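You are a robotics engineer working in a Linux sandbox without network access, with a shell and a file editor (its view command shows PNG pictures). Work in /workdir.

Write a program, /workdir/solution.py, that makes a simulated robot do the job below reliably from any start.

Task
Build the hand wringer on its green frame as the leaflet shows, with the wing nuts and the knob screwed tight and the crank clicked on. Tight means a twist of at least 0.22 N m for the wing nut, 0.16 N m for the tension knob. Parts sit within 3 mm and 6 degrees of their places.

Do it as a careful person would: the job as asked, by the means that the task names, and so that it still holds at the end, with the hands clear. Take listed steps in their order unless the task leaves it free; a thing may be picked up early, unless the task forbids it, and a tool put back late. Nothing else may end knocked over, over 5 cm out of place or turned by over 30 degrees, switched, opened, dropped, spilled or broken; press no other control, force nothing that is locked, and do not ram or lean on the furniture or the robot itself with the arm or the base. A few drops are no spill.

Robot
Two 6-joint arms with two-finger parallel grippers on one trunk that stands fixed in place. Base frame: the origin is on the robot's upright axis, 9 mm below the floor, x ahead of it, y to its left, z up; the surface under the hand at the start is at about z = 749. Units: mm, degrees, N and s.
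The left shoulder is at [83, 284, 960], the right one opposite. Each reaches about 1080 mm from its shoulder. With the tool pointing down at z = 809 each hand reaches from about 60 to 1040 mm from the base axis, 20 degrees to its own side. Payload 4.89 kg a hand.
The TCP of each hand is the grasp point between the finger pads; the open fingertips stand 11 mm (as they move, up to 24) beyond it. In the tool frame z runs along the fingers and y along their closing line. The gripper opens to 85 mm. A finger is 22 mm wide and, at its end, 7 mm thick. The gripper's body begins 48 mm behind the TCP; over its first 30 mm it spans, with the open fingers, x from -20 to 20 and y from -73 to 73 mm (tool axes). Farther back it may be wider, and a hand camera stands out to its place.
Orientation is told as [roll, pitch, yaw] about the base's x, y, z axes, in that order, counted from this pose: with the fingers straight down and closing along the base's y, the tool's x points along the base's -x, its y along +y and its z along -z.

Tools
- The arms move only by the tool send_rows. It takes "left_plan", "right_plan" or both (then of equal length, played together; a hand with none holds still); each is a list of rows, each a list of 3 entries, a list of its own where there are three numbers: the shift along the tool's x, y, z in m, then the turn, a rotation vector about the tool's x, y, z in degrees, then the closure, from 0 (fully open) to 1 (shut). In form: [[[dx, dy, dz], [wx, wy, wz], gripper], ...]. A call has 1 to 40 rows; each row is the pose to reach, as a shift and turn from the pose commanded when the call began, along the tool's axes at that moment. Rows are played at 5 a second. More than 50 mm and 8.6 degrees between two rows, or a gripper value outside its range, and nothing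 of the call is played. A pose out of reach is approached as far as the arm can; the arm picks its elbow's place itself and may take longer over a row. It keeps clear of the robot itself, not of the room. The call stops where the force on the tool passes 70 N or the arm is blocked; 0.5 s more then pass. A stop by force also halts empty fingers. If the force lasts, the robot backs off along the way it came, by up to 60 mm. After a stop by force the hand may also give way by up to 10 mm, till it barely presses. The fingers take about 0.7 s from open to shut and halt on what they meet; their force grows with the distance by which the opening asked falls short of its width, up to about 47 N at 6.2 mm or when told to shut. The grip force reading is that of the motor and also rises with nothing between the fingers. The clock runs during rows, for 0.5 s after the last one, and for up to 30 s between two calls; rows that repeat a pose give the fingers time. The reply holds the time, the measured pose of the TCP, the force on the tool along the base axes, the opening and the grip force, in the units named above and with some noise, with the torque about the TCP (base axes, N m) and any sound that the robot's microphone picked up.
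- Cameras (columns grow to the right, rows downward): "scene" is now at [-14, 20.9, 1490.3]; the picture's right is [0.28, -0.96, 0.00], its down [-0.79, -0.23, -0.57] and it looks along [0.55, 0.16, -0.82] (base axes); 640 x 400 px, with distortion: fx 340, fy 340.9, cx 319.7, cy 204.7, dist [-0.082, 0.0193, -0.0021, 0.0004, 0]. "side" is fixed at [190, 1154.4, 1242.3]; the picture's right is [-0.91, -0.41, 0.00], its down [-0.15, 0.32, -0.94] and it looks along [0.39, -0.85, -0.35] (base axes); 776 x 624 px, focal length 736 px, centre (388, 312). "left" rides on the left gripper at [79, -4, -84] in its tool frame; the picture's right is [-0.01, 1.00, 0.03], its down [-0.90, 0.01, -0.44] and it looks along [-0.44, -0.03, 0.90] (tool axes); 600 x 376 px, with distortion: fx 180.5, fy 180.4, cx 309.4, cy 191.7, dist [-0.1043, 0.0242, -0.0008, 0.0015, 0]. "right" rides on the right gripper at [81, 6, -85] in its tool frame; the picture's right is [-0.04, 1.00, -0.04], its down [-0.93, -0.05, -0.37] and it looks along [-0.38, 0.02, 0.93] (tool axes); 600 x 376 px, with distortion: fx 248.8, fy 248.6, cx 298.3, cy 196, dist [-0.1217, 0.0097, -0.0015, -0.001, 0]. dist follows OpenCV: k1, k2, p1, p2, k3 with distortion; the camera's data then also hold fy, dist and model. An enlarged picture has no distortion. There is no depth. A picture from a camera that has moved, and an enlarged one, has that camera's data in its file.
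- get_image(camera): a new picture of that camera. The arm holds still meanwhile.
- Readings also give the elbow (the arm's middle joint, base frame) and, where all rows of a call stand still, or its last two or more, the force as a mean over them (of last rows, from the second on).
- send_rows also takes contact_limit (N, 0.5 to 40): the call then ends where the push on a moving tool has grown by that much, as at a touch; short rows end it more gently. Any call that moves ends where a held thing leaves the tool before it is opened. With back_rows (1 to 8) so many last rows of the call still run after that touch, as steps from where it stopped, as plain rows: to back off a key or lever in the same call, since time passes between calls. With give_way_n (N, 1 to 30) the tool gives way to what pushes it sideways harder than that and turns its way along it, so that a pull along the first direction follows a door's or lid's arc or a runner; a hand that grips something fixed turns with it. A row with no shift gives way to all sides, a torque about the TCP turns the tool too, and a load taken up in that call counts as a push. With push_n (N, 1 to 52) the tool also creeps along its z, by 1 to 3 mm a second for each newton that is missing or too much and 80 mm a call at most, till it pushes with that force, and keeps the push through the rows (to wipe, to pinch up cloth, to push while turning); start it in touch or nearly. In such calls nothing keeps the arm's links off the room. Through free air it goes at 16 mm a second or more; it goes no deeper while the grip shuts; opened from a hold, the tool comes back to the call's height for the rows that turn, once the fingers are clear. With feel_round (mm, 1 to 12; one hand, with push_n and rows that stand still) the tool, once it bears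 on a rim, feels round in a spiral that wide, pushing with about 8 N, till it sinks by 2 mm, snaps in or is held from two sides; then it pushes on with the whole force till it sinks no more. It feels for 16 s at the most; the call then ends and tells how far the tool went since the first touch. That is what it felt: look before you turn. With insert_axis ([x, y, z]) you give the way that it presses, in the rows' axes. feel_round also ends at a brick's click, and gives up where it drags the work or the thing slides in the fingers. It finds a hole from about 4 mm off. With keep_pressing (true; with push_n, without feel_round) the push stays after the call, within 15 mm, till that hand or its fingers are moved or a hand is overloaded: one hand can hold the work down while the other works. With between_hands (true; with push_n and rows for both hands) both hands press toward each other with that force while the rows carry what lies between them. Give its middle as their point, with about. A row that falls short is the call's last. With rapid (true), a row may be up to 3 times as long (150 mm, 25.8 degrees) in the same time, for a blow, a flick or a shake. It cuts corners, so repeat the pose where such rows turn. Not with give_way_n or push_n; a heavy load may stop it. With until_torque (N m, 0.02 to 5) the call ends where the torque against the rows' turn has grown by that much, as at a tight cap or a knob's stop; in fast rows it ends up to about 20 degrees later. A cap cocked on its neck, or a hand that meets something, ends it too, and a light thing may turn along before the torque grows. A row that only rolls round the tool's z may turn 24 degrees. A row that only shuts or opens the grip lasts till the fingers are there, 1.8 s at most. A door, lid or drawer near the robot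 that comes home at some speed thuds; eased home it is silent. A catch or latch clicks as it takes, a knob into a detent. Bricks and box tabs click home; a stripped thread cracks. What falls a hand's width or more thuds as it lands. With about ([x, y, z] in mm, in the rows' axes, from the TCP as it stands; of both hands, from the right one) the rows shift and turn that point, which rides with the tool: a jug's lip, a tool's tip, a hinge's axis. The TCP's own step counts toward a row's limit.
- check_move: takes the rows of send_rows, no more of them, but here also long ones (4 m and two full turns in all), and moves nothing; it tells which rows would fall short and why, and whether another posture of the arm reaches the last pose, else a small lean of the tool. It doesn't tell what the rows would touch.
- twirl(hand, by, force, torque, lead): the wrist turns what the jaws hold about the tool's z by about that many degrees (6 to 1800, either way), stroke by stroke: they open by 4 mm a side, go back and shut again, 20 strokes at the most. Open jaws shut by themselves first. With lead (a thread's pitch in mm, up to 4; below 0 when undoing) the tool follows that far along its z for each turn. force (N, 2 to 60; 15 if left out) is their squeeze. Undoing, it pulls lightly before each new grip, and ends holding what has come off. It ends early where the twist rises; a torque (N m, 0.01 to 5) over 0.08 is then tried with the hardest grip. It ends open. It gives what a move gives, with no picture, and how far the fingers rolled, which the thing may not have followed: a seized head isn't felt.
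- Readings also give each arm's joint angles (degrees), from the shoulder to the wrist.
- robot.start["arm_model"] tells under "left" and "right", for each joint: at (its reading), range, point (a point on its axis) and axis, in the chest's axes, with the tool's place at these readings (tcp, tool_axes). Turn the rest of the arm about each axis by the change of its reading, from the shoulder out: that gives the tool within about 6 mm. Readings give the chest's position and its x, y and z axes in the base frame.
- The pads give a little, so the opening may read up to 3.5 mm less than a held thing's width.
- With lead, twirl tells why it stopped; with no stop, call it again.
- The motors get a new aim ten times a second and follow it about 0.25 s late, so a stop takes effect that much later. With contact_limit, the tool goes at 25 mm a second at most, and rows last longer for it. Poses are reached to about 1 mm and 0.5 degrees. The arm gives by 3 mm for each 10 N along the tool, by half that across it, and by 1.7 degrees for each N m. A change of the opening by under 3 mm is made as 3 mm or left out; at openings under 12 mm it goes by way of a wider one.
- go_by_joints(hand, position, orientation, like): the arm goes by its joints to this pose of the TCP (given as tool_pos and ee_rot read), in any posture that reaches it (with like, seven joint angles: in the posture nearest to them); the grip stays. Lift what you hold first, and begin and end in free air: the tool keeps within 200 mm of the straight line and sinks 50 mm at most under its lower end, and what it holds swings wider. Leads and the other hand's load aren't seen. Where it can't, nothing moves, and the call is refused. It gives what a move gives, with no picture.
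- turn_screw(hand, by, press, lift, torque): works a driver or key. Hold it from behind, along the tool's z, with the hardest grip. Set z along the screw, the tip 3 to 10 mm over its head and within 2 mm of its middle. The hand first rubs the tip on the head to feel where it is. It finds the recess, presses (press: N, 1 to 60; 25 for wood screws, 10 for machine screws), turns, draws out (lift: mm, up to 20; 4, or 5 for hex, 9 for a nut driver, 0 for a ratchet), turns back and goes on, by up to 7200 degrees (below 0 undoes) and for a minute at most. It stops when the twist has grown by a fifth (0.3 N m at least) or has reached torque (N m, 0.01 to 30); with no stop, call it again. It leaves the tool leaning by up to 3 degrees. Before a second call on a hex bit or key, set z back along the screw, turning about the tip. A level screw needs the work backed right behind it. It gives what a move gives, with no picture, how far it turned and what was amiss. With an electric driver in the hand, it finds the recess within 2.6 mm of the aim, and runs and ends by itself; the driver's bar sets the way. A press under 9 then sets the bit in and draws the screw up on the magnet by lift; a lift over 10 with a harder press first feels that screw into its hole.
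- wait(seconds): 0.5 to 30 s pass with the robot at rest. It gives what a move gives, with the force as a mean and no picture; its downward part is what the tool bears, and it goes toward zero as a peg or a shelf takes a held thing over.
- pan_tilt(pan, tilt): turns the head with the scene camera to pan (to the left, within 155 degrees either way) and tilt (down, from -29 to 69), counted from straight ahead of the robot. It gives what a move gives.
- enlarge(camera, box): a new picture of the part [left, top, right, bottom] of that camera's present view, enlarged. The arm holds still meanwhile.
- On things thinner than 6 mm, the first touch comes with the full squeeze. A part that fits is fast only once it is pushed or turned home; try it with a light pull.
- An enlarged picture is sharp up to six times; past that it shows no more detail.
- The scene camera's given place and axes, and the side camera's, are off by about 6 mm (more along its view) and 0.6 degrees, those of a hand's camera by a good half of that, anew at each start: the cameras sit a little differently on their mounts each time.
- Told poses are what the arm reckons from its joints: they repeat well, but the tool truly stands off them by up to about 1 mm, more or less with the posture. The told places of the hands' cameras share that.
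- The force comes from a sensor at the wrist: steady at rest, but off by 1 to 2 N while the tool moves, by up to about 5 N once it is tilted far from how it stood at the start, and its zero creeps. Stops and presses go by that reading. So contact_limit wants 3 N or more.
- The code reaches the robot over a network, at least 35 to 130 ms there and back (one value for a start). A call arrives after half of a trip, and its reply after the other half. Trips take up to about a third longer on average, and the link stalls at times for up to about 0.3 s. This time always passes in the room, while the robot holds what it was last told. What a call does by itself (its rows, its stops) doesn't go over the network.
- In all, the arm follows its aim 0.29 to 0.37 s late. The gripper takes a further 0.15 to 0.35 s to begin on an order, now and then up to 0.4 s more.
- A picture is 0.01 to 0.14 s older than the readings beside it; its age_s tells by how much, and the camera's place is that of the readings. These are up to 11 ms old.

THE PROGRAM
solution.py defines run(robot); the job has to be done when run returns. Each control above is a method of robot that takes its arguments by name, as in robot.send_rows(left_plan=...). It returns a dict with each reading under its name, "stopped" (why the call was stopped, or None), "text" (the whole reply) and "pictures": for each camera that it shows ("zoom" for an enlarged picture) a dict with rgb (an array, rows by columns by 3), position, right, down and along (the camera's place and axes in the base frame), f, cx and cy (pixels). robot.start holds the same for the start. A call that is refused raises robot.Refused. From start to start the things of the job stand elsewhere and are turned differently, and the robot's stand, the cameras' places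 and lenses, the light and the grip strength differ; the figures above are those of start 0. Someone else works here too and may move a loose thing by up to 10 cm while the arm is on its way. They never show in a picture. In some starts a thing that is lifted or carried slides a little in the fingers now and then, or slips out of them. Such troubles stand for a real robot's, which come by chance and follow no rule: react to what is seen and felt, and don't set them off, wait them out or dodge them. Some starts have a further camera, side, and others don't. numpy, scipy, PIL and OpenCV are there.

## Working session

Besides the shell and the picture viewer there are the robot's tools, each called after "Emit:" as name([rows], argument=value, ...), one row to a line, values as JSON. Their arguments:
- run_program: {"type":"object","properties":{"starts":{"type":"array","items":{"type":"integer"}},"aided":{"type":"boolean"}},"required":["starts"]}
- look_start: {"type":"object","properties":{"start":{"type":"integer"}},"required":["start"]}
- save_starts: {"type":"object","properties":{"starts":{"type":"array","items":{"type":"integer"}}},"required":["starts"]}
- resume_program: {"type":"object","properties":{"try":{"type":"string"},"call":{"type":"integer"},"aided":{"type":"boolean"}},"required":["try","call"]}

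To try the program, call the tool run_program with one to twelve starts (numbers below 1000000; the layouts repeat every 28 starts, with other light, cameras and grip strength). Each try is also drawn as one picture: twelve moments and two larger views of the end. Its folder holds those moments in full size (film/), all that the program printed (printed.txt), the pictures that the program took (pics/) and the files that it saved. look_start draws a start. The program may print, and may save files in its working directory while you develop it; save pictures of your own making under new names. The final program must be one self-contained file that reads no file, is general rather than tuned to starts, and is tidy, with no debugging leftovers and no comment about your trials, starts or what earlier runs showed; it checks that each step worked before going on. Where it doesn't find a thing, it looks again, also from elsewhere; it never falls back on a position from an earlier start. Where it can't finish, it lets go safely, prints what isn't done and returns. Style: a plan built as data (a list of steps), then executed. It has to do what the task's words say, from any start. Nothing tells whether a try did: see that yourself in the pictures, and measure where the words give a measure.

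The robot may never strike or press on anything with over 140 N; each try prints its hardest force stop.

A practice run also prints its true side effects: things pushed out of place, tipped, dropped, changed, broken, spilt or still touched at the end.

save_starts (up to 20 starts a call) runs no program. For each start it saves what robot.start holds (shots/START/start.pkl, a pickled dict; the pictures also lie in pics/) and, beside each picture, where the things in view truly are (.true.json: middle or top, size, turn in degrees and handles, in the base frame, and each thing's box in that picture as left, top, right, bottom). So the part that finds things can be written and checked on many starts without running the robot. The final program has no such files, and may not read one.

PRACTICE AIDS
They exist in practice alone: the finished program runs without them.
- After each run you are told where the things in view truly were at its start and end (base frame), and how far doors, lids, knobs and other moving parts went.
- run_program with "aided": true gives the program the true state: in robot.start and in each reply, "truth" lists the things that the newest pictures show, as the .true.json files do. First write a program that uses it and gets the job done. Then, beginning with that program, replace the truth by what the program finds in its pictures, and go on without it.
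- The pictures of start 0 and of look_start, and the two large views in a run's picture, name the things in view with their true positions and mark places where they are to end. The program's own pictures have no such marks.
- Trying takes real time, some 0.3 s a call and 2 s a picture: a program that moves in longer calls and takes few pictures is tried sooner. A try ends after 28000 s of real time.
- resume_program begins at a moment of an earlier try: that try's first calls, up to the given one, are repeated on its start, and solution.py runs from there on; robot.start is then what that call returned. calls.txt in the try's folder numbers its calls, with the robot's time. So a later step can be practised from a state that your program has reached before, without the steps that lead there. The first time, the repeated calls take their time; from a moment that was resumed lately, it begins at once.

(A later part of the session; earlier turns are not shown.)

```bash
cd /workdir/dev && cat PARTS && wc -l p*.py x_dev.py
```

```text
p1_geom.py p2_parts.py p3_robot.py p4_see.py p5_world.py p5b_survey.py p6_hand.py p7_job.py
   371 p1_geom.py
   270 p2_parts.py
   198 p3_robot.py
   245 p4_see.py
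   188 p5_world.py
   244 p5b_survey.py
   371 p6_hand.py
   376 p7_job.py
     7 plot.py
    86 x_dev.py
  2356 total
[ctx3] leaflet = A3 420x297 leaning back 30 deg (top 150 behind foot, 258 high); grid lines: x -201..201 step 67.2, from foot 8, 94.5, 182, 269 along slope. cradle = H: rails at y=+-55 (10 wide), x +-72, ~14 high; rollers 80 apart.
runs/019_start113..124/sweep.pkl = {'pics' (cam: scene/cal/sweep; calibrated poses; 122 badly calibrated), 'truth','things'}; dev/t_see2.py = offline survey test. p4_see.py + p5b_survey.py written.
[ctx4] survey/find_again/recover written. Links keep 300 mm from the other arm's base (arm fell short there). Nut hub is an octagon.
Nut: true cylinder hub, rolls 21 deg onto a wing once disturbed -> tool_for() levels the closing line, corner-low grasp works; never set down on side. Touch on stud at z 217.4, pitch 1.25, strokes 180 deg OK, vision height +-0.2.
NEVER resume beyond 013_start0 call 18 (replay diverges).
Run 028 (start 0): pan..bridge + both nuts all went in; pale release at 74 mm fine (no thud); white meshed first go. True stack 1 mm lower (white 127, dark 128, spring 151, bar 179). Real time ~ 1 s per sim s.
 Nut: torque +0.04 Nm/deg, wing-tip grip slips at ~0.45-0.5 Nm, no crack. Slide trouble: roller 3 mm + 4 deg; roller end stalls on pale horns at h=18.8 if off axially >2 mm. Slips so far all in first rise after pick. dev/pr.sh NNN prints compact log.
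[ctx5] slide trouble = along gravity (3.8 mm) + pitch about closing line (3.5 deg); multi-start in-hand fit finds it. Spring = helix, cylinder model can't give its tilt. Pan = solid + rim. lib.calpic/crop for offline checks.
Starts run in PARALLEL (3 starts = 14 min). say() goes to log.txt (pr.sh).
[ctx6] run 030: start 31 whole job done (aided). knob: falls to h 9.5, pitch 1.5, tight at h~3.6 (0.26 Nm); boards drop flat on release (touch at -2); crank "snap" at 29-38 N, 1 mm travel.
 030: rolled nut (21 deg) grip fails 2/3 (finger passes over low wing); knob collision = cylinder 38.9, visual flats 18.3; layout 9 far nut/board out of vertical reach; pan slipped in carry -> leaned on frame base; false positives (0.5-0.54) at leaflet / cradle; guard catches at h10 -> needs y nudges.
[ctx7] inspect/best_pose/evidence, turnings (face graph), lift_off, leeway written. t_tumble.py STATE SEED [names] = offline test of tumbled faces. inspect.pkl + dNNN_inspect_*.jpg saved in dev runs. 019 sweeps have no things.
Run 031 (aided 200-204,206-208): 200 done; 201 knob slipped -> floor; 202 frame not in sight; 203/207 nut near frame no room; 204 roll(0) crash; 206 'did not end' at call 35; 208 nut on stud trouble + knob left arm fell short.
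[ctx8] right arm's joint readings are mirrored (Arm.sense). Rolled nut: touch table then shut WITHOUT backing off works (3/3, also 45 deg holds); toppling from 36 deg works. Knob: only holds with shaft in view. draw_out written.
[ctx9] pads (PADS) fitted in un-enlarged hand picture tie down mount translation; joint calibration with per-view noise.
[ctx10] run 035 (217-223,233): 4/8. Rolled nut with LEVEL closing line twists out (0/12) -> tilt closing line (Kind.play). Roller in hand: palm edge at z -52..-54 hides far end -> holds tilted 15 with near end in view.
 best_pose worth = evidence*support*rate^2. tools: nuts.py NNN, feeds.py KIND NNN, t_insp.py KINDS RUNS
```

```bash
cd /workdir/dev && cat p7_job.py
```

```text
# ---------------------------------------------------------------- the fitting of the parts

AROUND = tuple(shift(*turn(z=angle)[:3, 0] * radius) for radius, angles in ((1.2, (0, 180, 90, 270)), (2.2, range(30, 360, 60)))
               for angle in angles)
LENGTHWISE = (shift(y=2), shift(y=-2), shift(x=1.2), shift(x=-1.2), turn(z=0.8), turn(z=-0.8), shift(y=4), shift(y=-4))


@dataclass
class Step:
    kind: Kind
    seat: np.ndarray          # the part's place, in the frame's axes
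    entry: float              # how far from its place it comes to its guides
    put: str = "lower"        # the skill that puts it on
    secure: str = None        # the skill that then makes it fast
    slide: float = 0.0        # how far it may be left to slide down its guides
    nudges: tuple = AROUND    # what to try where it catches on the way
    thread: float = 0.0       # how far above its place its thread begins
    twist: float = 0.0        # with which it is tight, N m


class Builder(Handler):
    def ways_down(self, step):
        """The ways to lower the part toward its seat, each with the height at which the hand must let go."""
        seat, ways = self.frame.pose @ step.seat, []
        for arm, grasp in itertools.product(self.arms, step.kind.holds):
            reached = None
            for height in np.r_[step.entry + 60, np.arange(step.entry + 15, step.slide, -12), np.arange(step.slide, -1, -2)]:
                if not self.is_clear(arm, [lifted(seat, height) @ grasp.pose], grasp.opening, 2.0):
                    break
                reached = height
            if reached is not None and reached <= step.slide:
                cost = grasp.cost + reached / 7 + strain(arm, lifted(seat, reached) @ grasp.pose)
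                ways.append(Way(cost, arm, grasp, lifted(seat, step.entry + 15), step.seat, reached))
        return ways

    def ways_along(self, kind, seats, path, ease=13):
        """The ways to hold the part in which it can be led along path(seat), each with the best seat for it."""
        ways = []
        for arm, grasp in itertools.product(self.arms, kind.holds):
            tools = [[self.frame.pose @ pose @ grasp.pose for pose in path(seat)] for seat in seats]
            costs = [max(strain(arm, tool) for tool in way) for way in tools]
            for k in np.argsort(costs):
                if costs[k] < math.inf and self.is_clear(arm, tools[k], grasp.width + ease, 2.0):
                    ways.append(Way(grasp.cost + costs[k], arm, grasp, tools[k][0] @ inv(grasp.pose), seats[k]))
                    break
        return ways

    def sight(self, arm, points):
        """Measures the load and the frame in one picture; returns the frame's pose as this hand sees it."""
        picture = self.measure_load(arm, [points])
        screens = self.screens(picture, arm, self.frame) + [(arm.load.thing.kind.shape, picture.tool @ arm.load.pose)]
        pose, support = refine([picture], FRAME.shape, self.frame.pose, (1, 1, 0.7, 0.05, 0.05, 0.1), (2, 1, 0.6), screens)
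        say(" guide", support, six_of(inv(self.frame.pose) @ pose))
        return pose if support > 0.4 else self.frame.pose

    def feed(self, arm, step, seat, end, near, back=Z):
        """Leads the load into its guides, from the entry toward the end (both are distances from the seat), till it
        meets something. Where that is not yet near, it is nudged and tried again. Returns the distance reached."""
        load, start = arm.load, step.entry + 4
        limit = 4.5 if load.thing.kind.shape.radius > 60 else 10

        def at(way):
            return load.tool_at(seat @ shift(*back * way) @ nudge)
        untried, best = [UPRIGHT], math.inf
        while untried:
            nudge, ways = untried.pop(0), [start]
            while ways[-1] > end:
                ways.append(max(end, ways[-1] - (5 if 30 < ways[-1] < step.entry - 10 else 1.8)))
            if apart(nudge, UPRIGHT)[0] > 4.5 or not self.is_clear(arm, [at(way) for way in ways[::4] if way > near], arm.gap, -1.0):
                continue
            arm.settle_at(at(start))
            touched = arm.follow([at(way) for way in ways[1:]], contact_limit=limit)
            reached = back @ (inv(seat) @ arm.pose @ load.pose)[:3, 3]
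            say(" feed", touched, six_of(inv(seat) @ arm.pose @ load.pose), arm.force, arm.torque, arm.reply.get("heard"))
            if reached < near:
                return reached
            if reached < best - 2.2:
                untried, best = [nudge @ further for further in step.nudges], reached
            start = min(start, reached + 4)
            arm.move(at(start), 5)
            self.measure_load(arm)
        arm.move(shift(*seat[:3, :3] @ back * (step.entry + 15 - start)) @ arm.aim, 10)
        raise Trouble("the %s does not go in as it is held" % step.kind.name)

    def sits(self, arm, thing, seat):
        """Whether the hand's camera shows the thing in this place."""
        shape = thing.kind.shape
        picture = arm.look(apply(seat, shape.corners))
        screens = self.screens(picture, arm, thing)
        ray = unit(apply(seat, shape.centre) - picture.pose[:3, 3])
        pose, support = refine([picture], shape, seat, (1, 1, 0.3, 0.3, 0.3, 0.5), (2.5, 1.5, 1, 0.6), screens, seat, thing.kind in ROLLERS)
        off = np.linalg.norm(np.cross(apply(pose - seat, shape.corners), ray), axis=1).max()
        say(" seated", support, off, six_of(inv(seat) @ pose), truth(self, thing, seat))
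        case("seated", self, arm, picture, thing, seat, pose)
        if support < 0.6 - thing.kind.ragged or off > 3:
            return False
        thing.pose = seat
        return True

    def shows(self, arm, thing, step):
        return (self.stands if step.thread else self.sits)(arm, thing, self.frame.pose @ step.seat)

    def confirm(self, arm, thing, step):
        if not self.shows(arm, thing, step):
            thing.state = "lost"
            raise Trouble("the %s does not show in its place" % thing.kind.name)

    def lower(self, step):
        """Lowers a part into its guides, from above."""
        way = self.fetch(step.kind, self.ways_down(step))
        arm, load, seat = way.arm, way.arm.load, self.frame.pose @ step.seat
        say("==", step.kind.name, arm.name, way.grasp.cost, "release at", way.release)
        self.bring(arm, way.goal)
        mouth = apply(lifted(seat, step.entry - 15), step.kind.shape.corners)
        seen = self.sight(arm, mouth + np.sign(mouth - mouth.mean(0)) * 15) @ step.seat
        reached = self.feed(arm, step, seen, way.release or -2, step.slide + 14 if way.release else 2.2)
        self.let_go(arm, "fitted", max(50, step.entry + 20 - reached))
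        self.confirm(arm, load.thing, step)

    def start(self, step):
        """Sets a nut or a screw on its thread, and turns it till the thread has caught."""
        def path(seat):
            return [lifted(seat, step.entry + 15)] + [lifted(seat, step.thread - 2) @ turn(z=-a) for a in (0, 25, 50)]
        way = self.fetch(step.kind, self.ways_along(step.kind, [step.seat @ spin for spin in spins(20)], path))
        arm, load = way.arm, way.arm.load
        say("==", step.kind.name, arm.name, way.grasp.cost, lean_and_yaw(self.frame.pose @ way.seat @ way.grasp.pose))
        self.bring(arm, way.goal)
        seat = self.sight(arm, apply(self.frame.pose @ step.seat, box(pm(40), pm(40), (-10, step.entry)))) @ way.seat
        reached = self.feed(arm, step, seat, step.thread - 5, step.thread + 3)
        arm.follow([load.tool_at(lifted(seat, reached - 1.5) @ turn(z=-angle)) for angle in range(0, 51, 5)])
        say(" turned", six_of(inv(seat) @ arm.pose @ load.pose), arm.force, arm.torque)
        self.let_go(arm, "fitted")

    def stands(self, arm, thing, seat):
        """Whether the hand's camera shows the nut or screw on the thread over this seat; if so, its pose is measured."""
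        shape = thing.kind.shape
        picture = arm.look(apply(seat, box(pm(20), pm(20), (shape.high[2] - 20, shape.high[2] + 8))))
        screens = self.screens(picture, arm, thing)
        guesses = sorted((lifted(seat, height) @ turn(z=angle) for height in range(0, 18, 3) for angle in range(0, 360 // len(thing.kind.twins), 10)),
                         key=lambda pose: promise(picture, shape, inv(picture.pose) @ pose, screens[-1:]))
        pose, support = max((refine([picture], shape, guess, (0.5, 0.5, 3, 0.1, 0.1, 8), (3, 2, 1, 0.6), screens) for guess in guesses[-4:]),
                            key=lambda fit: fit[1])
        say(" seen", support, six_of(inv(seat) @ pose), truth(self, thing, pose))
        case("gauge", self, arm, picture, thing, thing.pose, pose)
        if support < 0.5 or np.linalg.norm((pose - seat)[:2, 3]) > 4:
            return False
        thing.pose = pose
        return True

    def way_over(self, thing, arms):
        """The arm that best gets over a nut or a screw, and its tool's poses on the way down, with the wrist wound up."""
        choices = []
        for arm, twin in itertools.product(arms, thing.kind.twins):
            tool = thing.pose @ twin @ thing.kind.wrench.pose
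            path = [eased(arm, lifted(tool, height), 4 + height / 4) for height in (45, 25, 0)]
            if all(strain(arm, pose) < math.inf for pose in path):
                course, spin, _ = arm.posture(path[-1])
                choices.append((apart(tool, path[0])[1] - arm.side * course / 30 - spin / 1000, arm, path))
        if not choices:
            raise Trouble("no hand gets over the " + thing.kind.name)
        return min(choices, key=lambda choice: choice[0])[1:]

    def tighten(self, step, thing):
        """Turns a nut or a screw down, stroke by stroke, till the wrist feels well over the twist that it needs."""
        kind, seat = step.kind, self.frame.pose @ step.seat
        grasp, period = kind.wrench, 360 / len(kind.twins)

        def height():
            return thing.pose[2, 3] - seat[2, 3]
        thing.pose = lifted(seat, height()) @ turn(z=heading((inv(seat) @ thing.pose)[:3, 0]))
        arm, path = self.way_over(thing, self.arms)
        self.go(arm, path[0], grasp.opening)
        self.confirm(arm, thing, step)
        arm, path = self.way_over(thing, [arm])
        self.go(arm, path[1])
        if arm.feel_to(path[2], 7, 5):
            raise Trouble("the fingers do not get round the " + kind.name)
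        def st(n): say(n,six_of(inv(seat)@arm.pose@inv(grasp.pose))[:3],'F',arm.force,'T',arm.torque[2]-rest,'gap',arm.gap,arm.spin)      # dev
        for stroke in range(20):
            rest, angle = arm.torque[2], arm.spin + 135
            arm.set_gap(0)
            slow = height() - kind.pitch * angle / 360 < 1.5
            seated = arm.roll(angle, 6 if slow else 22.5, kind.pitch, until_torque=0.1)
            if seated or not stroke: st(" turn %d" % stroke)      # dev
            while seated and arm.torque[2] - rest < 1.55 * step.twist and arm.spin > -168:
                arm.roll(2)
                st(" more")      # dev
            tight = arm.torque[2] - rest >= 1.55 * step.twist
            thing.pose = arm.aim @ inv(grasp.pose)
            arm.set_gap(grasp.opening)
            if tight:
                break
            arm.roll(-period * ((168 - arm.spin) // period))
            if stroke % 4 == 1:
                self.confirm(arm, thing, step)
                arm.settle_at(lifted(arm.aim, (thing.pose @ grasp.pose - arm.aim)[2, 3]))
        arm.move(eased(arm, lifted(arm.aim, 50), 15), 15, settle=1)
        self.confirm(arm, thing, step)
        if not tight or height() > 3.5:
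            raise Trouble("the %s is not screwed down" % kind.name)

    def hook_on(self, step):
        """Hooks a board onto its pegs aslant, as the rollers leave no room for the hand, and lets it sink flat."""
        def ways(approach):
            return self.ways_along(step.kind, [lifted(step.seat, step.entry) @ turn(y=slant) for slant in range(18, 30, 2)],
                                   lambda seat: (lifted(seat, 8) @ shift(z=approach), lifted(seat, 8), lifted(seat, -3)), 6)
        way = self.fetch(step.kind, ways(40) + [replace(way, cost=way.cost + 3) for way in ways(18)])
        arm, load = way.arm, way.arm.load
        say("==", step.kind.name, arm.name, way.grasp.cost, round(math.degrees(math.acos(way.seat[2, 2]))))
        self.bring(arm, way.goal)
        seat = self.sight(arm, apply(self.frame.pose @ step.seat, step.kind.shape.corners)) @ way.seat
        arm.feel_to(load.tool_at(lifted(seat, 8)), 6, 5)
        arm.settle_at(load.tool_at(lifted(seat, 4)))
        touched = arm.feel_to(load.tool_at(lifted(seat, -5)), 4, 1)
        say(" touch", touched, (arm.pose @ load.pose - seat)[:3, 3] @ self.frame.pose[:3, :3], six_of(inv(seat) @ arm.pose @ load.pose)[3:], arm.force, arm.torque)
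        self.let_go(arm, "fitted", 70, 6)
        if not self.shows(arm, load.thing, step):
            self.press_down(step, load.thing)

    def prod(self, thing, spots, push):
        """Brings a hand's shut fingertips 30 mm before one of the spots on the thing; returns the arm and the tool's pose there."""
        turns = [turn(*unit(np.cross(-Z, push) + 0.001 * turn(z=way)[:3, 0]) * lean) @ turn(z=spin) @ DOWN if push[2] else
                 turn(*push * way) @ turn(*np.cross(-Z, push) * lean) @ turn(z=spin) @ DOWN
                 for way in ((0, 45, 90, 135, 180, 225, 270, 315) if push[2] else (0, -25, 25))
                 for lean in ((15, 30, 45) if push[2] else (35, 45, 52)) for spin in heading(self.frame.pose[:3, 0]) + np.array((90, -90))]
        tools = [(arm, shift(*spot) @ T @ shift(z=-fingertip(0))) for arm in self.arms for spot in spots for T in turns]
        for arm, tool in sorted(tools, key=lambda choice: strain(*choice)):
            if strain(arm, tool) < math.inf and self.is_clear(arm, [tool], 0, 3, skip=[thing]) \
                    and self.is_clear(arm, [shift(*push * -way) @ backed(tool, back) for way, back in ((18, 0), (30, 0), (30, 25), (30, 50))], 0, 2):
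                arm.set_gap(0)
                if self.way_to(arm, shift(*push * -30) @ tool):
                    self.go(arm, shift(*push * -30) @ tool)
                    return arm, tool
        raise Trouble("no hand gets at the " + thing.kind.name)

    def press_down(self, step, thing):
        """Presses a board flat onto its brackets."""
        seat = self.frame.pose @ step.seat
        arm, tool = self.prod(thing, apply(seat, [(-8, 0, 14), (-8, 30, 14), (-8, -30, 14)]), -Z)
        arm.feel_to(lifted(tool, -5), 8, 2)
        say(" pressed", apply(inv(seat) @ arm.pose, gripper(0).corners)[:, 2].min() - 12, arm.force, lean_and_yaw(tool))
        arm.move(lifted(tool, 30), 10)
        arm.retreat()
        self.confirm(arm, thing, step)

    def find_square(self, seat):
        """The pose of the grey roller's square end."""
        views = [(arm, tool) for arm in self.arms for tool in self.viewpoints(arm, seat[:3, 3], 200, (20, 35, 50))]
        for arm, tool in sorted(views, key=lambda v: apply(inv(seat) @ v[1], v[0].mount[:3, 3])[1] + 10 * strain(*v))[:3]:
            self.go(arm, tool, FULL_GAP)
            picture = arm.look(apply(seat, SQUARE.corners))
            screens = self.screens(picture, arm, self.of(GREY)[0])
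            pose, support = max((refine([picture], SQUARE, seat @ turn(y=angle), (0.7, 1, 0.7, 0.1, 6, 0.1), (2, 1.2, 0.7, 0.4), screens, seat)
                                 for angle in range(-45, 45, 10)), key=lambda fit: fit[1])
            say(" square", support, six_of(inv(seat) @ pose))
            dbg("square", picture, [(SQUARE, pose)])
            if support > 0.5:
                return pose
        raise Trouble("the roller's square does not show")

    def slide_on(self, step):
        """Slides the crank onto the square, whichever way that is turned."""
        square = inv(self.frame.pose) @ self.find_square(self.frame.pose @ step.seat)
        seats = [square @ turn(y=angle) for angle in range(0, 360, 90)]
        way = self.fetch(step.kind, self.ways_along(step.kind, seats, lambda seat: [seat @ shift(y=-y) for y in (40, 20, 0)]))
        say("==", step.kind.name, way.arm.name, way.grasp.cost, six_of(way.seat))
        self.bring(way.arm, way.goal)
        self.measure_load(way.arm)
        self.feed(way.arm, step, self.frame.pose @ way.seat, 0, 8, -Y)
        self.let_go(way.arm, "fitted")

    def press_on(self, step, thing):
        """Pushes on the crank's hub till it clicks, or till it has borne more than any click takes."""
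        seat = self.frame.pose @ step.seat
        push = seat[:3, 1] * [1, 1, 0]
        arm, tool = self.prod(thing, apply(seat, [(0, -31, 0)]), push)
        arm.feel_to(tool, 5, 2)
        for _ in range(18):
            home = any(sound in str(arm.reply.get("heard")) for sound in ("snap", "click")) or -arm.force @ push > 52
            if home or (arm.pose - tool)[:3, 3] @ push > 10:
                break
            arm.move(shift(*push * 1.8) @ arm.aim, settle=2)
        short = (tool - arm.pose)[:3, 3] @ push
        say(" pushed", home, short, arm.force, arm.reply.get("heard"))
        arm.move(shift(*push * -30) @ tool, 5)
        arm.retreat()
        dbg("pressed", arm.look(apply(seat, box(pm(70), (-80, 0), pm(70)))))
        if not home or short > 0.5:
            thing.state = "lost"
            raise Trouble("the crank did not click on")

    def is_at(self, thing, step, within=30):
        off = (thing.pose - self.frame.pose @ step.seat)[:3, 3]
        return thing.kind is step.kind and np.linalg.norm(off * [1, 1, 0.2]) < within and off[2] > -25

    def account_for(self, thing, step):
        """Looks for a thing that is not where it should be: in the step's place if it was near there, then on the table."""
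        seat = self.frame.pose @ step.seat
        if self.is_at(thing, step, 80) and thing.kind is not CRANK:
            for arm in self.round_trip(replace(thing, pose=seat), 2, thing):
                if self.shows(arm, thing, step):
                    thing.state = "fitted"
                    return
        self.things.remove(thing)
        if not self.find_again(thing.kind, thing.centre) and self.is_at(thing, step):
            print("The %s went onto the frame, but no picture bears out that it sits right." % thing.kind.name)
            self.things.append(Thing(thing.kind, thing.pose if step.secure else seat, "fitted"))

    def perform(self, step, tries=12):
        """Does one step; after trouble it looks how things now stand, and tries again. Returns whether it is done."""
        def placed():
            return [thing for thing in self.of(step.kind, "fitted") if self.is_at(thing, step)]
        troubles = []
        for arm in self.arms:
            arm.barred.clear()
        while len(troubles) < tries and not (troubles[-4:] == troubles[-1:] * 4 and troubles and "slipped" not in troubles[-1]):
            try:
                for arm in self.arms if troubles else ():
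                    self.free_hand(arm)
                for thing in [thing for thing in self.things if thing.state == "lost"]:
                    self.account_for(thing, step)
                if not placed():
                    getattr(self, step.put)(step)
                for thing in placed() if step.secure else ():
                    getattr(self, step.secure)(step, thing)
                if placed():
                    return True
            except (Trouble, self.robot.Refused) as trouble:
                print("Fitting the %s: %s." % (step.kind.name, trouble))
                troubles.append(str(trouble))
        return False

    def finish(self):
        """Sets down what is still held, and takes both hands away."""
        for action in (self.free_hand, self.leave_load, lambda arm: self.go(arm, None)):
            for arm in self.arms:
                try:
                    action(arm)
                except (Trouble, self.robot.Refused) as trouble:
                    print("Clearing the %s hand: %s." % (arm.name, trouble))


ENDS = (POST_Y, -POST_Y)
PLAN = [
    Step(PAN, shift(z=8), entry=76, nudges=LENGTHWISE),
    *[Step(PALE, shift(0, y, SLOT_FLOOR), entry=140, slide=84) for y in ENDS],
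    Step(GREY, shift(z=GREY_AXIS), entry=126, nudges=LENGTHWISE),
    Step(WHITE, shift(z=WHITE_AXIS), entry=80.5, nudges=(turn(y=7), *LENGTHWISE, turn(y=-7))),
    *[Step(DARK, shift(0, y, 128.3), entry=70, slide=24) for y in ENDS],
    *[Step(SPRING, shift(0, y, 151), entry=47) for y in ENDS],
    Step(BAR, shift(z=BAR_TOP - 12), entry=19, nudges=LENGTHWISE),
    Step(GUARD, shift(0, 132.8, 50), entry=106, nudges=(*AROUND[3::-1], turn(z=1.5), turn(z=-1.5), *AROUND[4:])),
    Step(BRIDGE, shift(z=POST_TOP), entry=29, nudges=(*AROUND[:4], turn(z=0.8), turn(z=-0.8), *AROUND[4:])),
    *[Step(NUT, shift(x, y, BRIDGE_TOP), entry=16.3, put="start", secure="tighten", thread=7.5, twist=0.22) for x, y in STUDS],
    Step(KNOB, shift(z=BAR_TOP), entry=27, put="start", secure="tighten", thread=6, twist=0.16),
    *[Step(BOARD, turn(z=side) @ shift(60, 0, 80), entry=11.3, put="hook_on") for side in (180, 0)],
    Step(CRANK, shift(0, -120.5, GREY_AXIS), entry=18.5, put="slide_on", secure="press_on",
         nudges=(*(turn(x=90) @ nudge @ turn(x=-90) for nudge in AROUND), turn(y=5), turn(y=-5)))]


def run(robot):
    robot = Counted(robot)      # dev
    builder, steps = Builder(robot), list(PLAN)
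    try:
        builder.survey()
        surveyed(builder)      # dev
        while steps and (builder.perform(steps[0]) or skipped(builder, steps[0])):
            say("DONE", steps[0].kind.name, robot._n, robot._clock, round(time.time() - T0), round(time.process_time()))
            save_state(builder, len(steps))      # dev
            steps.pop(0)
    except (Trouble, robot.Refused) as trouble:
        print("Looking round: %s." % trouble)
    builder.finish()
    print("Not fitted: %s." % ", ".join(step.kind.name for step in steps) if steps else "The wringer is built.")
```

```bash
cd /workdir/dev && cat p6_hand.py
```

```text
# ---------------------------------------------------------------- taking, turning over and setting down

MOST_LEAN = 56.0


@dataclass
class Way:
    """A way to hold a part, and where it is then brought."""
    cost: float
    arm: Arm
    grasp: Grasp
    goal: np.ndarray = None      # the pose to which the part is first carried
    seat: np.ndarray = None      # in the frame's axes
    release: float = 0.0         # how far above the seat the hand must let go


def strain(arm, tool):
    """How awkward the pose is for the arm."""
    posture = -tool[2, 2] > math.cos(math.radians(MOST_LEAN)) and arm.posture(tool)
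    if not posture or abs(posture[1]) > 168:
        return math.inf
    return max(0, -arm.side * posture[0] - 20) / 30 + abs(posture[1]) / 90 + 3 * (1 + tool[2, 2])


def lowest(tool, gap):
    return apply(tool, gripper(round(gap)).corners)[:, 2].min()


def tool_for(kind, pose, grasp):
    """The tool's pose for a grasp of a lying thing. However a round thing has rolled, the fingers close as nearly
    level as it allows, and go no deeper than level ones."""
    if not kind.round or abs(pose[2, 2]) > 0.5:
        return pose @ grasp.pose
    roll = wrap(heading(pose[2]) + 90 - heading(grasp.pose[:3, 1]), 180)
    level, tool = (pose @ turn(z=angle) @ grasp.pose for angle in (roll, np.clip(roll, -kind.play, kind.play)))
    return lifted(tool, lowest(level, grasp.width) - lowest(tool, grasp.width))


@functools.lru_cache(None)
def fits_round(kind, grasp):
    """Whether the open hand goes round the part without touching it."""
    return all(distance(gripper(round(grasp.opening)), backed(grasp.pose, k), kind.shape, UPRIGHT, 2) > 1.5 for k in (0, 15, 30))


def serves(kind, face, grasp):
    """Whether a part on this face, on a bare table, can be taken or set down with this grasp."""
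    tool = tool_for(kind, face, grasp)
    return (-tool[2, 2] > math.cos(math.radians(MOST_LEAN)) and lowest(tool, grasp.width) > 1.25
            and lowest(tool, grasp.opening) > 1.25 and fits_round(kind, grasp))


@functools.lru_cache(None)
def turnings(kind):
    """The faces by way of which a part can be turned upright, the nearest to upright first. Each comes with the
    grasps that set it down on that face, and with those that take it on from there."""
    grasps = (*kind.holds, *kind.others)
    found = [(face, [g for g in grasps if serves(kind, face, g)], ()) for face in kind.faces[:1] + kind.toppling]
    left = kind.faces[1:2] + kind.tumbled
    for _ in range(3):
        useful = set(kind.holds).union(*(setting for _, setting, _ in found))
        onward = [[g for g in grasps if g in useful and any(serves(kind, face @ twin, g) for twin in kind.twins)] for face in left]
        found += [(face, [g for g in grasps if serves(kind, face, g)], taking) for face, taking in zip(left, onward) if taking]
        left = [face for face, taking in zip(left, onward) if not taking]
    return found


def rough_grasps(thing):
    """Grasps that close on a thing any way round, just above where it lies."""
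    for yaw in range(0, 180, 15):
        closing = turn(z=yaw)[:3, 0]
        reach = (thing.corners - thing.centre) @ closing
        middle, width = thing.centre + closing * (reach.min() + reach.max()) / 2, np.ptp(reach)
        for grasp in pinches([middle], closing, width, (9,), SLIGHT + HALFWAY) if width < FULL_GAP - 10 else ():
            rise = thing.corners[:, 2].min() + 1 - lowest(grasp.pose, width / 2)
            yield Grasp(inv(thing.pose) @ lifted(grasp.pose, rise), width, grasp.cost + width / 10, 9)


class Handler(Surveyor):
    def hover(self, arm, thing, tool, gap, margin):
        """The pose behind this one from which the hand looks at the thing and comes at it; None if there is no room."""
        lengths = (0, 15, 30, 45, 60, 75, 90) + (125, 160) * bool(thing.kind.shape.radius > 70)
        free = list(itertools.takewhile(lambda T: self.is_clear(arm, [T], gap, margin, skip=[thing], floor=False),
                                        (backed(tool, length) for length in lengths)))
        return free[-1] if len(free) > 4 else None

    def outward(self, pose):
        """The direction that leads from this pose away from the frame's side."""
        across = self.frame.pose[:3, 0]
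        return across * np.sign(across @ (pose - self.frame.pose)[:3, 3])

    def lift_off(self, arm, thing, tool, grasp, margin=1.0):
        """The way by which the thing is lifted off the table, straight up or out from under the frame; or None."""
        for steps in (((0, 15), (0, 30), (0, 45)), ((0, 8), (15, 12), (30, 15), (45, 15), (60, 20), (75, 30))):
            way = [shift(*self.outward(tool) * out + Z * up) @ tool for out, up in steps]
            if self.is_clear(arm, way, grasp.width, margin, load=Load(thing, grasp, inv(grasp.pose))):
                return way
        return None

    def can_take(self, arm, thing, pose, grasp, margin=2.5):
        """If the hand has room to take the thing at this pose with this grasp, the way by which it lifts it."""
        tool = tool_for(thing.kind, pose, grasp)
        return (lowest(tool, grasp.width) > self.table + margin - 1.25
                and fits_round(thing.kind, grasp) and self.hover(arm, thing, tool, grasp.opening, margin) is not None
                and self.lift_off(arm, thing, tool, grasp, margin - 1.5))

    def takes(self, thing, pose, ways):
        """Those ways in which the thing can be taken, the best first, each with the twin pose that it applies to."""
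        rated = [(way.cost + strain(way.arm, tool_for(thing.kind, pose @ twin, way.grasp)), way, pose @ twin)
                 for way, twin in itertools.product(ways, thing.kind.twins)]
        rated = [(cost + more, way, twin, grasp) for cost, way, twin in rated for more, grasp in ((0, way.grasp), (4, way.grasp.narrow))]
        for cost, way, twin, grasp in sorted(rated, key=lambda r: r[0]):
            lift = cost + way.cost < math.inf and self.can_take(way.arm, thing, twin, grasp)
            if lift:
                if way.goal is None or self.can_carry(way.arm, thing, way.goal, grasp, lift[-1]):
                    yield replace(way, grasp=grasp), twin, cost
                else:
                    way.cost = math.inf

    def free_spots(self, thing):
        """Bare places on the table for setting the thing down, the roomy and near ones first."""
        low, high = self.area.min(0), self.area.max(0)
        spots = np.array([(x, y) for x in np.arange(low[0], high[0], 20) for y in np.arange(low[1], high[1], 20)])
        sides = ConvexHull(self.area).equations
        radius = thing.kind.shape.radius
        inside = -(spots @ sides[:, :2].T + sides[:, 2]).max(1)
        others = np.vstack([apply(t.pose, t.kind.shape.skin[::2])[:, :2] for t in self.things if t is not thing])
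        room = KDTree(others).query(spots)[0]
        detour = np.linalg.norm(spots - thing.centre[:2], axis=1) + np.linalg.norm(spots - self.frame.centre[:2], axis=1)
        worth = np.minimum(room, 110) + 0.4 * np.minimum(inside, 130) - 0.08 * detour
        found = []
        for spacing, most in ((55, 6), (130, 18), (55, 28)):
            for k in np.argsort(-worth):
                if inside[k] > 0.6 * radius and room[k] > min(radius + 10, 50) and len(found) < most \
                        and all(np.linalg.norm(spots[k] - spot) > spacing for spot in found):
                    found.append(spots[k])
        return found

    def rests(self, thing, face):
        """Poses on this face in which the thing has room on the table."""
        for spot, yaw in itertools.product(self.free_spots(thing), range(0, 360, 30)):
            rest = shift(*spot, self.table) @ turn(z=yaw) @ face
            if all(distance(thing.kind.shape, lifted(rest, height), t.kind.shape, t.pose, 10) >= 10
                   for height in (0, 65) for t in self.things if t is not thing):
                yield rest

    def can_carry(self, arm, thing, goal, grasp, tool):
        """Whether the thing, held with this grasp, can be carried to the goal from this pose of the tool."""
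        return self.route(arm, tool, goal @ grasp.pose, grasp.width, Load(thing, grasp, inv(grasp.pose))) is not None

    def can_put(self, arm, thing, rest, grasp, tool):
        return (strain(arm, rest @ grasp.pose) < math.inf and self.can_take(arm, thing, rest, grasp)
                and self.is_clear(arm, [lifted(rest, height) @ grasp.pose for height in (12, 25, 40)], grasp.width, 4, skip=[thing])
                and self.can_carry(arm, thing, lifted(rest, 25), grasp, tool))

    def relay(self, thing, suits, faces):
        """How to set the thing down elsewhere, upright in a pose that suits, or else on another of these faces, nearer to
        upright: a way to take it now, the twin pose that this applies to and the new pose. None if there is no way."""
        def ways(grasps):
            return [Way(grasp.cost * 0.3, arm, grasp) for arm in self.arms for grasp in grasps]
        for face, setting, taking in faces:
            firsts = list(itertools.islice(self.takes(thing, thing.pose, ways(setting)), 40))
            for rest in self.rests(thing, face) if firsts else ():
                if suits(rest) if face is thing.kind.faces[0] else not taking or next(self.takes(thing, rest, ways(taking)), None):
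                    for way, twin, _ in firsts:
                        if self.can_put(way.arm, thing, rest, way.grasp, lifted(tool_for(thing.kind, twin, way.grasp), 45)):
                            return way, twin, rest
        return None

    def locate(self, arm, thing, reaches=(10, 7, 4, 3, 2, 1, 0.6)):
        """Measures a lying thing anew from where the hand is; returns whether it is there."""
        picture = arm.look(thing.corners)
        screens = self.screens(picture, arm, thing)
        flips = spins(180) if thing.kind in (GUARD, *ROLLERS) and thing.pose[2, 2] > 0.99 else [UPRIGHT]      # much alike from behind
        pose, support = max((refine_lying([picture], thing.kind, thing.pose @ flip, reaches, screens, True) for flip in flips),
                            key=lambda fit: evidence(picture, thing.kind.shape, fit[0], screens) - apart(fit[0], thing.pose)[1] / 4)
        say(" locate", thing.kind.name, arm.name, support, six_of(inv(thing.pose) @ pose))
        case("locate", self, arm, picture, thing, thing.pose, pose)
        if support < 0.5 - thing.kind.ragged:
            return False
        thing.pose = pose
        return True

    def pick(self, arm, thing, grasp):
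        name = thing.kind.name
        self.go(arm, self.hover(arm, thing, tool_for(thing.kind, thing.pose, grasp), grasp.opening, 2.5), grasp.opening)
        if not self.locate(arm, thing):
            thing.state = "lost"
            raise Trouble("the %s is not where it was" % name)
        lift, tool = self.can_take(arm, thing, thing.pose, grasp, 0.5), tool_for(thing.kind, thing.pose, grasp)
        if not lift or apart(tool, arm.pose)[1] > 40:
            raise Trouble("the %s has to be taken in another way" % name)
        arm.move(backed(tool, 42))
        touched = arm.feel_to(tool, 7, 5)
        if not touched and thing.kind is NUT and abs(thing.pose[2, 2]) < 0.3:      # a wing's tip may lie on the table
            arm.feel_to(lifted(tool, -7), 4, 1)
            arm.move(lifted(arm.aim, -4 * abs(tool[2, 1])))
            arm.set_gap(grasp.width - 5)
        if not touched and arm.gap > grasp.width - 4:
            arm.set_gap(0)
        say(" grip", touched, arm.gap, grasp.width, six_of(inv(tool) @ arm.pose), arm.force)
        if touched or abs(arm.gap - grasp.width) > 4 or not self.locate(arm, thing, (3, 2, 1, 0.6)):
            thing.state = "lost"
            arm.set_gap(max(grasp.opening, arm.gap + 5))
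            arm.retreat(70)
            raise Trouble("the fingers did not close on the " + name)
        arm.load, thing.state = Load(thing, grasp, inv(arm.pose) @ thing.pose, arm.gap), "held"
        arm.follow(lift)

    def measure_load(self, arm, also=()):
        """Measures how the load lies in the fingers, where it may have sunk and swung; returns the picture,
        which also holds the other points."""
        load = arm.load
        shape = load.thing.kind.shape
        picture = arm.look(np.vstack([apply(arm.pose @ load.pose, shape.corners), *also]), 15)
        screens = self.screens(picture, arm)
        pads = shift(z=fingertip(arm.gap) - 6)
        ray, down = unit(pads[:3, 3] - arm.mount[:3, 3]), -arm.pose[2, :3]
        if load.thing.kind is SPRING:      # its coils show neither a slight tilt nor its distance well
            spread, tilts = (0.3, 0.3, 3, 0.05, 0.05, 0.05, 6), (0,)
        else:
            roll = 10 if load.thing.kind is CRANK else 0.5      # about its round handle
            spread, tilts = (1 + 2 * abs(down[0]), 0.5, 4, roll, 20, 0.7, 1), np.arange(-45, 46, min(5, 170 / shape.radius))

        def held(x):
            return pads @ motion(x[:6]) @ inv(pads) @ load.pose

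        def place(x, _):
            return inv(arm.mount) @ shift(*ray * x[6]) @ held(x)
        guesses = sorted((np.r_[down * sunk, 0, tilt, 0, 0] for sunk in (0, 3, 6, 9) for tilt in tilts),
                         key=lambda x: promise(picture, shape, place(x, picture), screens[-1:]))[-4:]
        fits = [fit_edges([picture], shape, place, spread, (3, 2, 1, 0.6), screens, x) for x in [0] + guesses]
        fit = max(fits, key=lambda fit: fit.merit + 0.03 * (fit is fits[0]))
        fit = shaken(fit, [picture], shape, place, spread, screens)
        say(" in hand", [round(float(f.merit), 2) for f in fits + [fit]], fit.support, fit.x, truth(self, load.thing, arm.pose @ held(fit.x)))
        case("held", self, arm, picture, load.thing, picture.tool @ load.pose, picture.tool @ held(fit.x))
        if fit.support > 0.45:
            load.pose = held(fit.x)
        return picture

    def bring(self, arm, pose):
        """Carries the load to this pose; a long one is first checked well above it, as its ends may have swung."""
        load = arm.load
        radius = load.thing.kind.shape.radius
        above = load.tool_at(lifted(pose, 0.6 * radius))
        if radius > 45 and self.is_clear(arm, [above], arm.gap, 2, load=load) and self.way_to(arm, above):
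            self.go(arm, above)
            self.measure_load(arm)
        if not self.is_clear(arm, [load.tool_at(pose)], arm.gap, 0.5):
            raise Trouble("the %s has slid too far in the fingers" % load.thing.kind.name)
        self.go(arm, load.tool_at(pose))

    def let_go(self, arm, state, back=50, ease=None):
        load, arm.load = arm.load, None
        load.thing.pose, load.thing.state = arm.pose @ load.pose, state
        arm.set_gap(load.gap + (ease or load.grasp.slack))
        say(" let go", arm.gap, arm.force, arm.reply.get("heard"))
        arm.retreat(back)

    def set_down(self, arm, rest):
        load = arm.load
        self.bring(arm, lifted(rest, 25))
        self.measure_load(arm)
        arm.feel_to(load.tool_at(lifted(rest, 25)), 10, 5)
        if not arm.feel_to(load.tool_at(lifted(rest, 5)), 5, 5):
            arm.feel_to(load.tool_at(lifted(rest, -1.5)), 4, 1.5)
        say(" set down", six_of(inv(rest) @ arm.pose @ load.pose), arm.force)
        self.let_go(arm, "loose")
        load.thing.pose = rest

    def draw_out(self, thing):
        """Pinches a cramped thing any way round and draws it away from the frame; returns whether there was a way."""
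        ways = [(grasp.cost + strain(arm, thing.pose @ grasp.pose), arm, grasp) for grasp in rough_grasps(thing) for arm in self.arms]
        for (cost, arm, grasp), veer in itertools.product(sorted(ways, key=lambda way: way[0]), (0, -25, 25, -50, 50, -80, 80)):
            tool, load = thing.pose @ grasp.pose, Load(thing, grasp, inv(grasp.pose))
            steps = [shift(*apply(turn(z=veer), self.outward(tool)) * length + 4 * Z) for length in range(0, 106, 15)]
            hover = self.hover(arm, thing, tool, grasp.opening, 1.5) if cost < math.inf else None
            if hover is not None and self.is_clear(arm, [step @ tool for step in steps[1:]], grasp.opening, 1, load=load):
                say("draw out", thing.kind.name, arm.name, grasp.width, grasp.cost, veer)
                self.go(arm, hover, grasp.opening)
                if self.locate(arm, thing):
                    tool = shift(*(thing.pose @ grasp.pose - tool)[:2, 3]) @ tool
                    thing.state = "lost"
                    arm.move(backed(tool, 42))
                    arm.feel_to(tool, 6, 5)
                    arm.set_gap(0)
                    arm.follow([step @ arm.aim for step in steps], contact_limit=12)
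                    thing.pose = arm.pose @ load.pose
                    arm.set_gap(grasp.opening)
                    arm.retreat(70)
                self.things.remove(thing)
                self.find_again(thing.kind, thing.centre)
                return True
        return False

    def in_the_way(self, thing):
        """The fewest of the loose parts round the thing without which a hand would have room to take it."""
        grasps = {grasp for _, setting, _ in turnings(thing.kind) for grasp in setting}
        ways = [Way(0, arm, grasp) for arm in self.arms for grasp in grasps]
        near = sorted((other for other in self.things if other.state == "loose" and other is not thing and other.kind.others),
                      key=lambda other: distance(other.kind.shape, other.pose, thing.kind.shape, thing.pose, 300))[:4]
        cleared = copy.copy(self)
        for group in (group for size in range(4) for group in itertools.combinations(near, size)):
            cleared.things = [other for other in self.things if other not in group]
            if next(cleared.takes(thing, thing.pose, ways), None):
                return group
        return ()

    def rearrange(self, things, ways):
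        """Moves one of the things so that it can be taken in one of the ways, or else moves a part out of its way."""
        def aims():
            for thing in things:
                yield thing, lambda rest: next(self.takes(thing, rest, ways), None), turnings(thing.kind)
            for thing in things:
                for other in self.in_the_way(thing):
                    yield other, lambda rest: apart(rest, thing.pose)[0] > 200 + other.kind.shape.radius, turnings(other.kind)[:1]
        for thing, suits, faces in aims():
            move = self.relay(thing, suits, faces)
            if move:
                way, thing.pose, rest = move
                say("relay", thing.kind.name, way.arm.name, way.grasp.width, way.grasp.slack, way.grasp.cost, rest[:3, 3], rest[2, :3])
                self.pick(way.arm, thing, way.grasp)
                self.set_down(way.arm, rest)
                if not self.locate(way.arm, thing):
                    self.things.remove(thing)
                    self.find_again(thing.kind, thing.centre)
                return
        if not any(self.draw_out(thing) for thing in things):
            for thing in things:
                thing.state = "lost"
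            raise Trouble("there is no room to take the " + things[0].kind.name)

    def fetch(self, kind, ways):
        """Gets a part of this kind into a hand in one of the ways, and returns that way."""
        if not ways:
            raise Trouble("no hand gets to the place of the " + kind.name)
        for _ in range(5):
            if not self.of(kind, "loose") and not self.find_again(kind, self.frame.centre):
                raise Trouble("no %s is in sight" % kind.name)
            direct = [(thing, *take) for thing in self.of(kind, "loose") for take in itertools.islice(self.takes(thing, thing.pose, ways), 1)]
            if direct:
                thing, way, thing.pose, _ = min(direct, key=lambda d: d[3])
                self.pick(way.arm, thing, way.grasp)
                return way
            self.rearrange(self.of(kind, "loose"), ways)
        raise Trouble("the %s does not come to lie as it should" % kind.name)

    def free_hand(self, arm):
        """After some trouble: sets down what the hand still holds, and gets it clear of everything."""
        load, arm.load = arm.load, None
        arm.follow([arm.aim], 0 if load else None, settle=3)
        if load and arm.gap > 1.5:
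            arm.load, load.gap, load.grasp, thing = load, arm.gap, Grasp(inv(load.pose), arm.gap), load.thing
            rests = itertools.chain([thing.pose] * (thing.kind is not NUT), self.rests(thing, thing.kind.faces[0]))
            self.set_down(arm, next((rest for rest in rests if self.can_put(arm, thing, rest, load.grasp, arm.aim)), thing.pose))
            if not self.inspect(thing):
                thing.state = "lost"
            return
        if load:
            load.thing.pose, load.thing.state = arm.pose @ load.pose, "lost"
        elif arm.closure == 1 and arm.gap > 1.5:
            arm.set_gap(arm.gap + 12)
        if not self.is_clear(arm, [arm.aim], FULL_GAP, 8):
            arm.feel_to(backed(arm.aim, 50), 15, 5)

    def leave_load(self, arm):
        """Lowers what the hand still holds till something bears it, and lets go."""
        if arm.load:
            arm.feel_to(lifted(arm.aim, self.table - arm.aim[2, 3]), 5, 5)
            self.let_go(arm, "lost")
```

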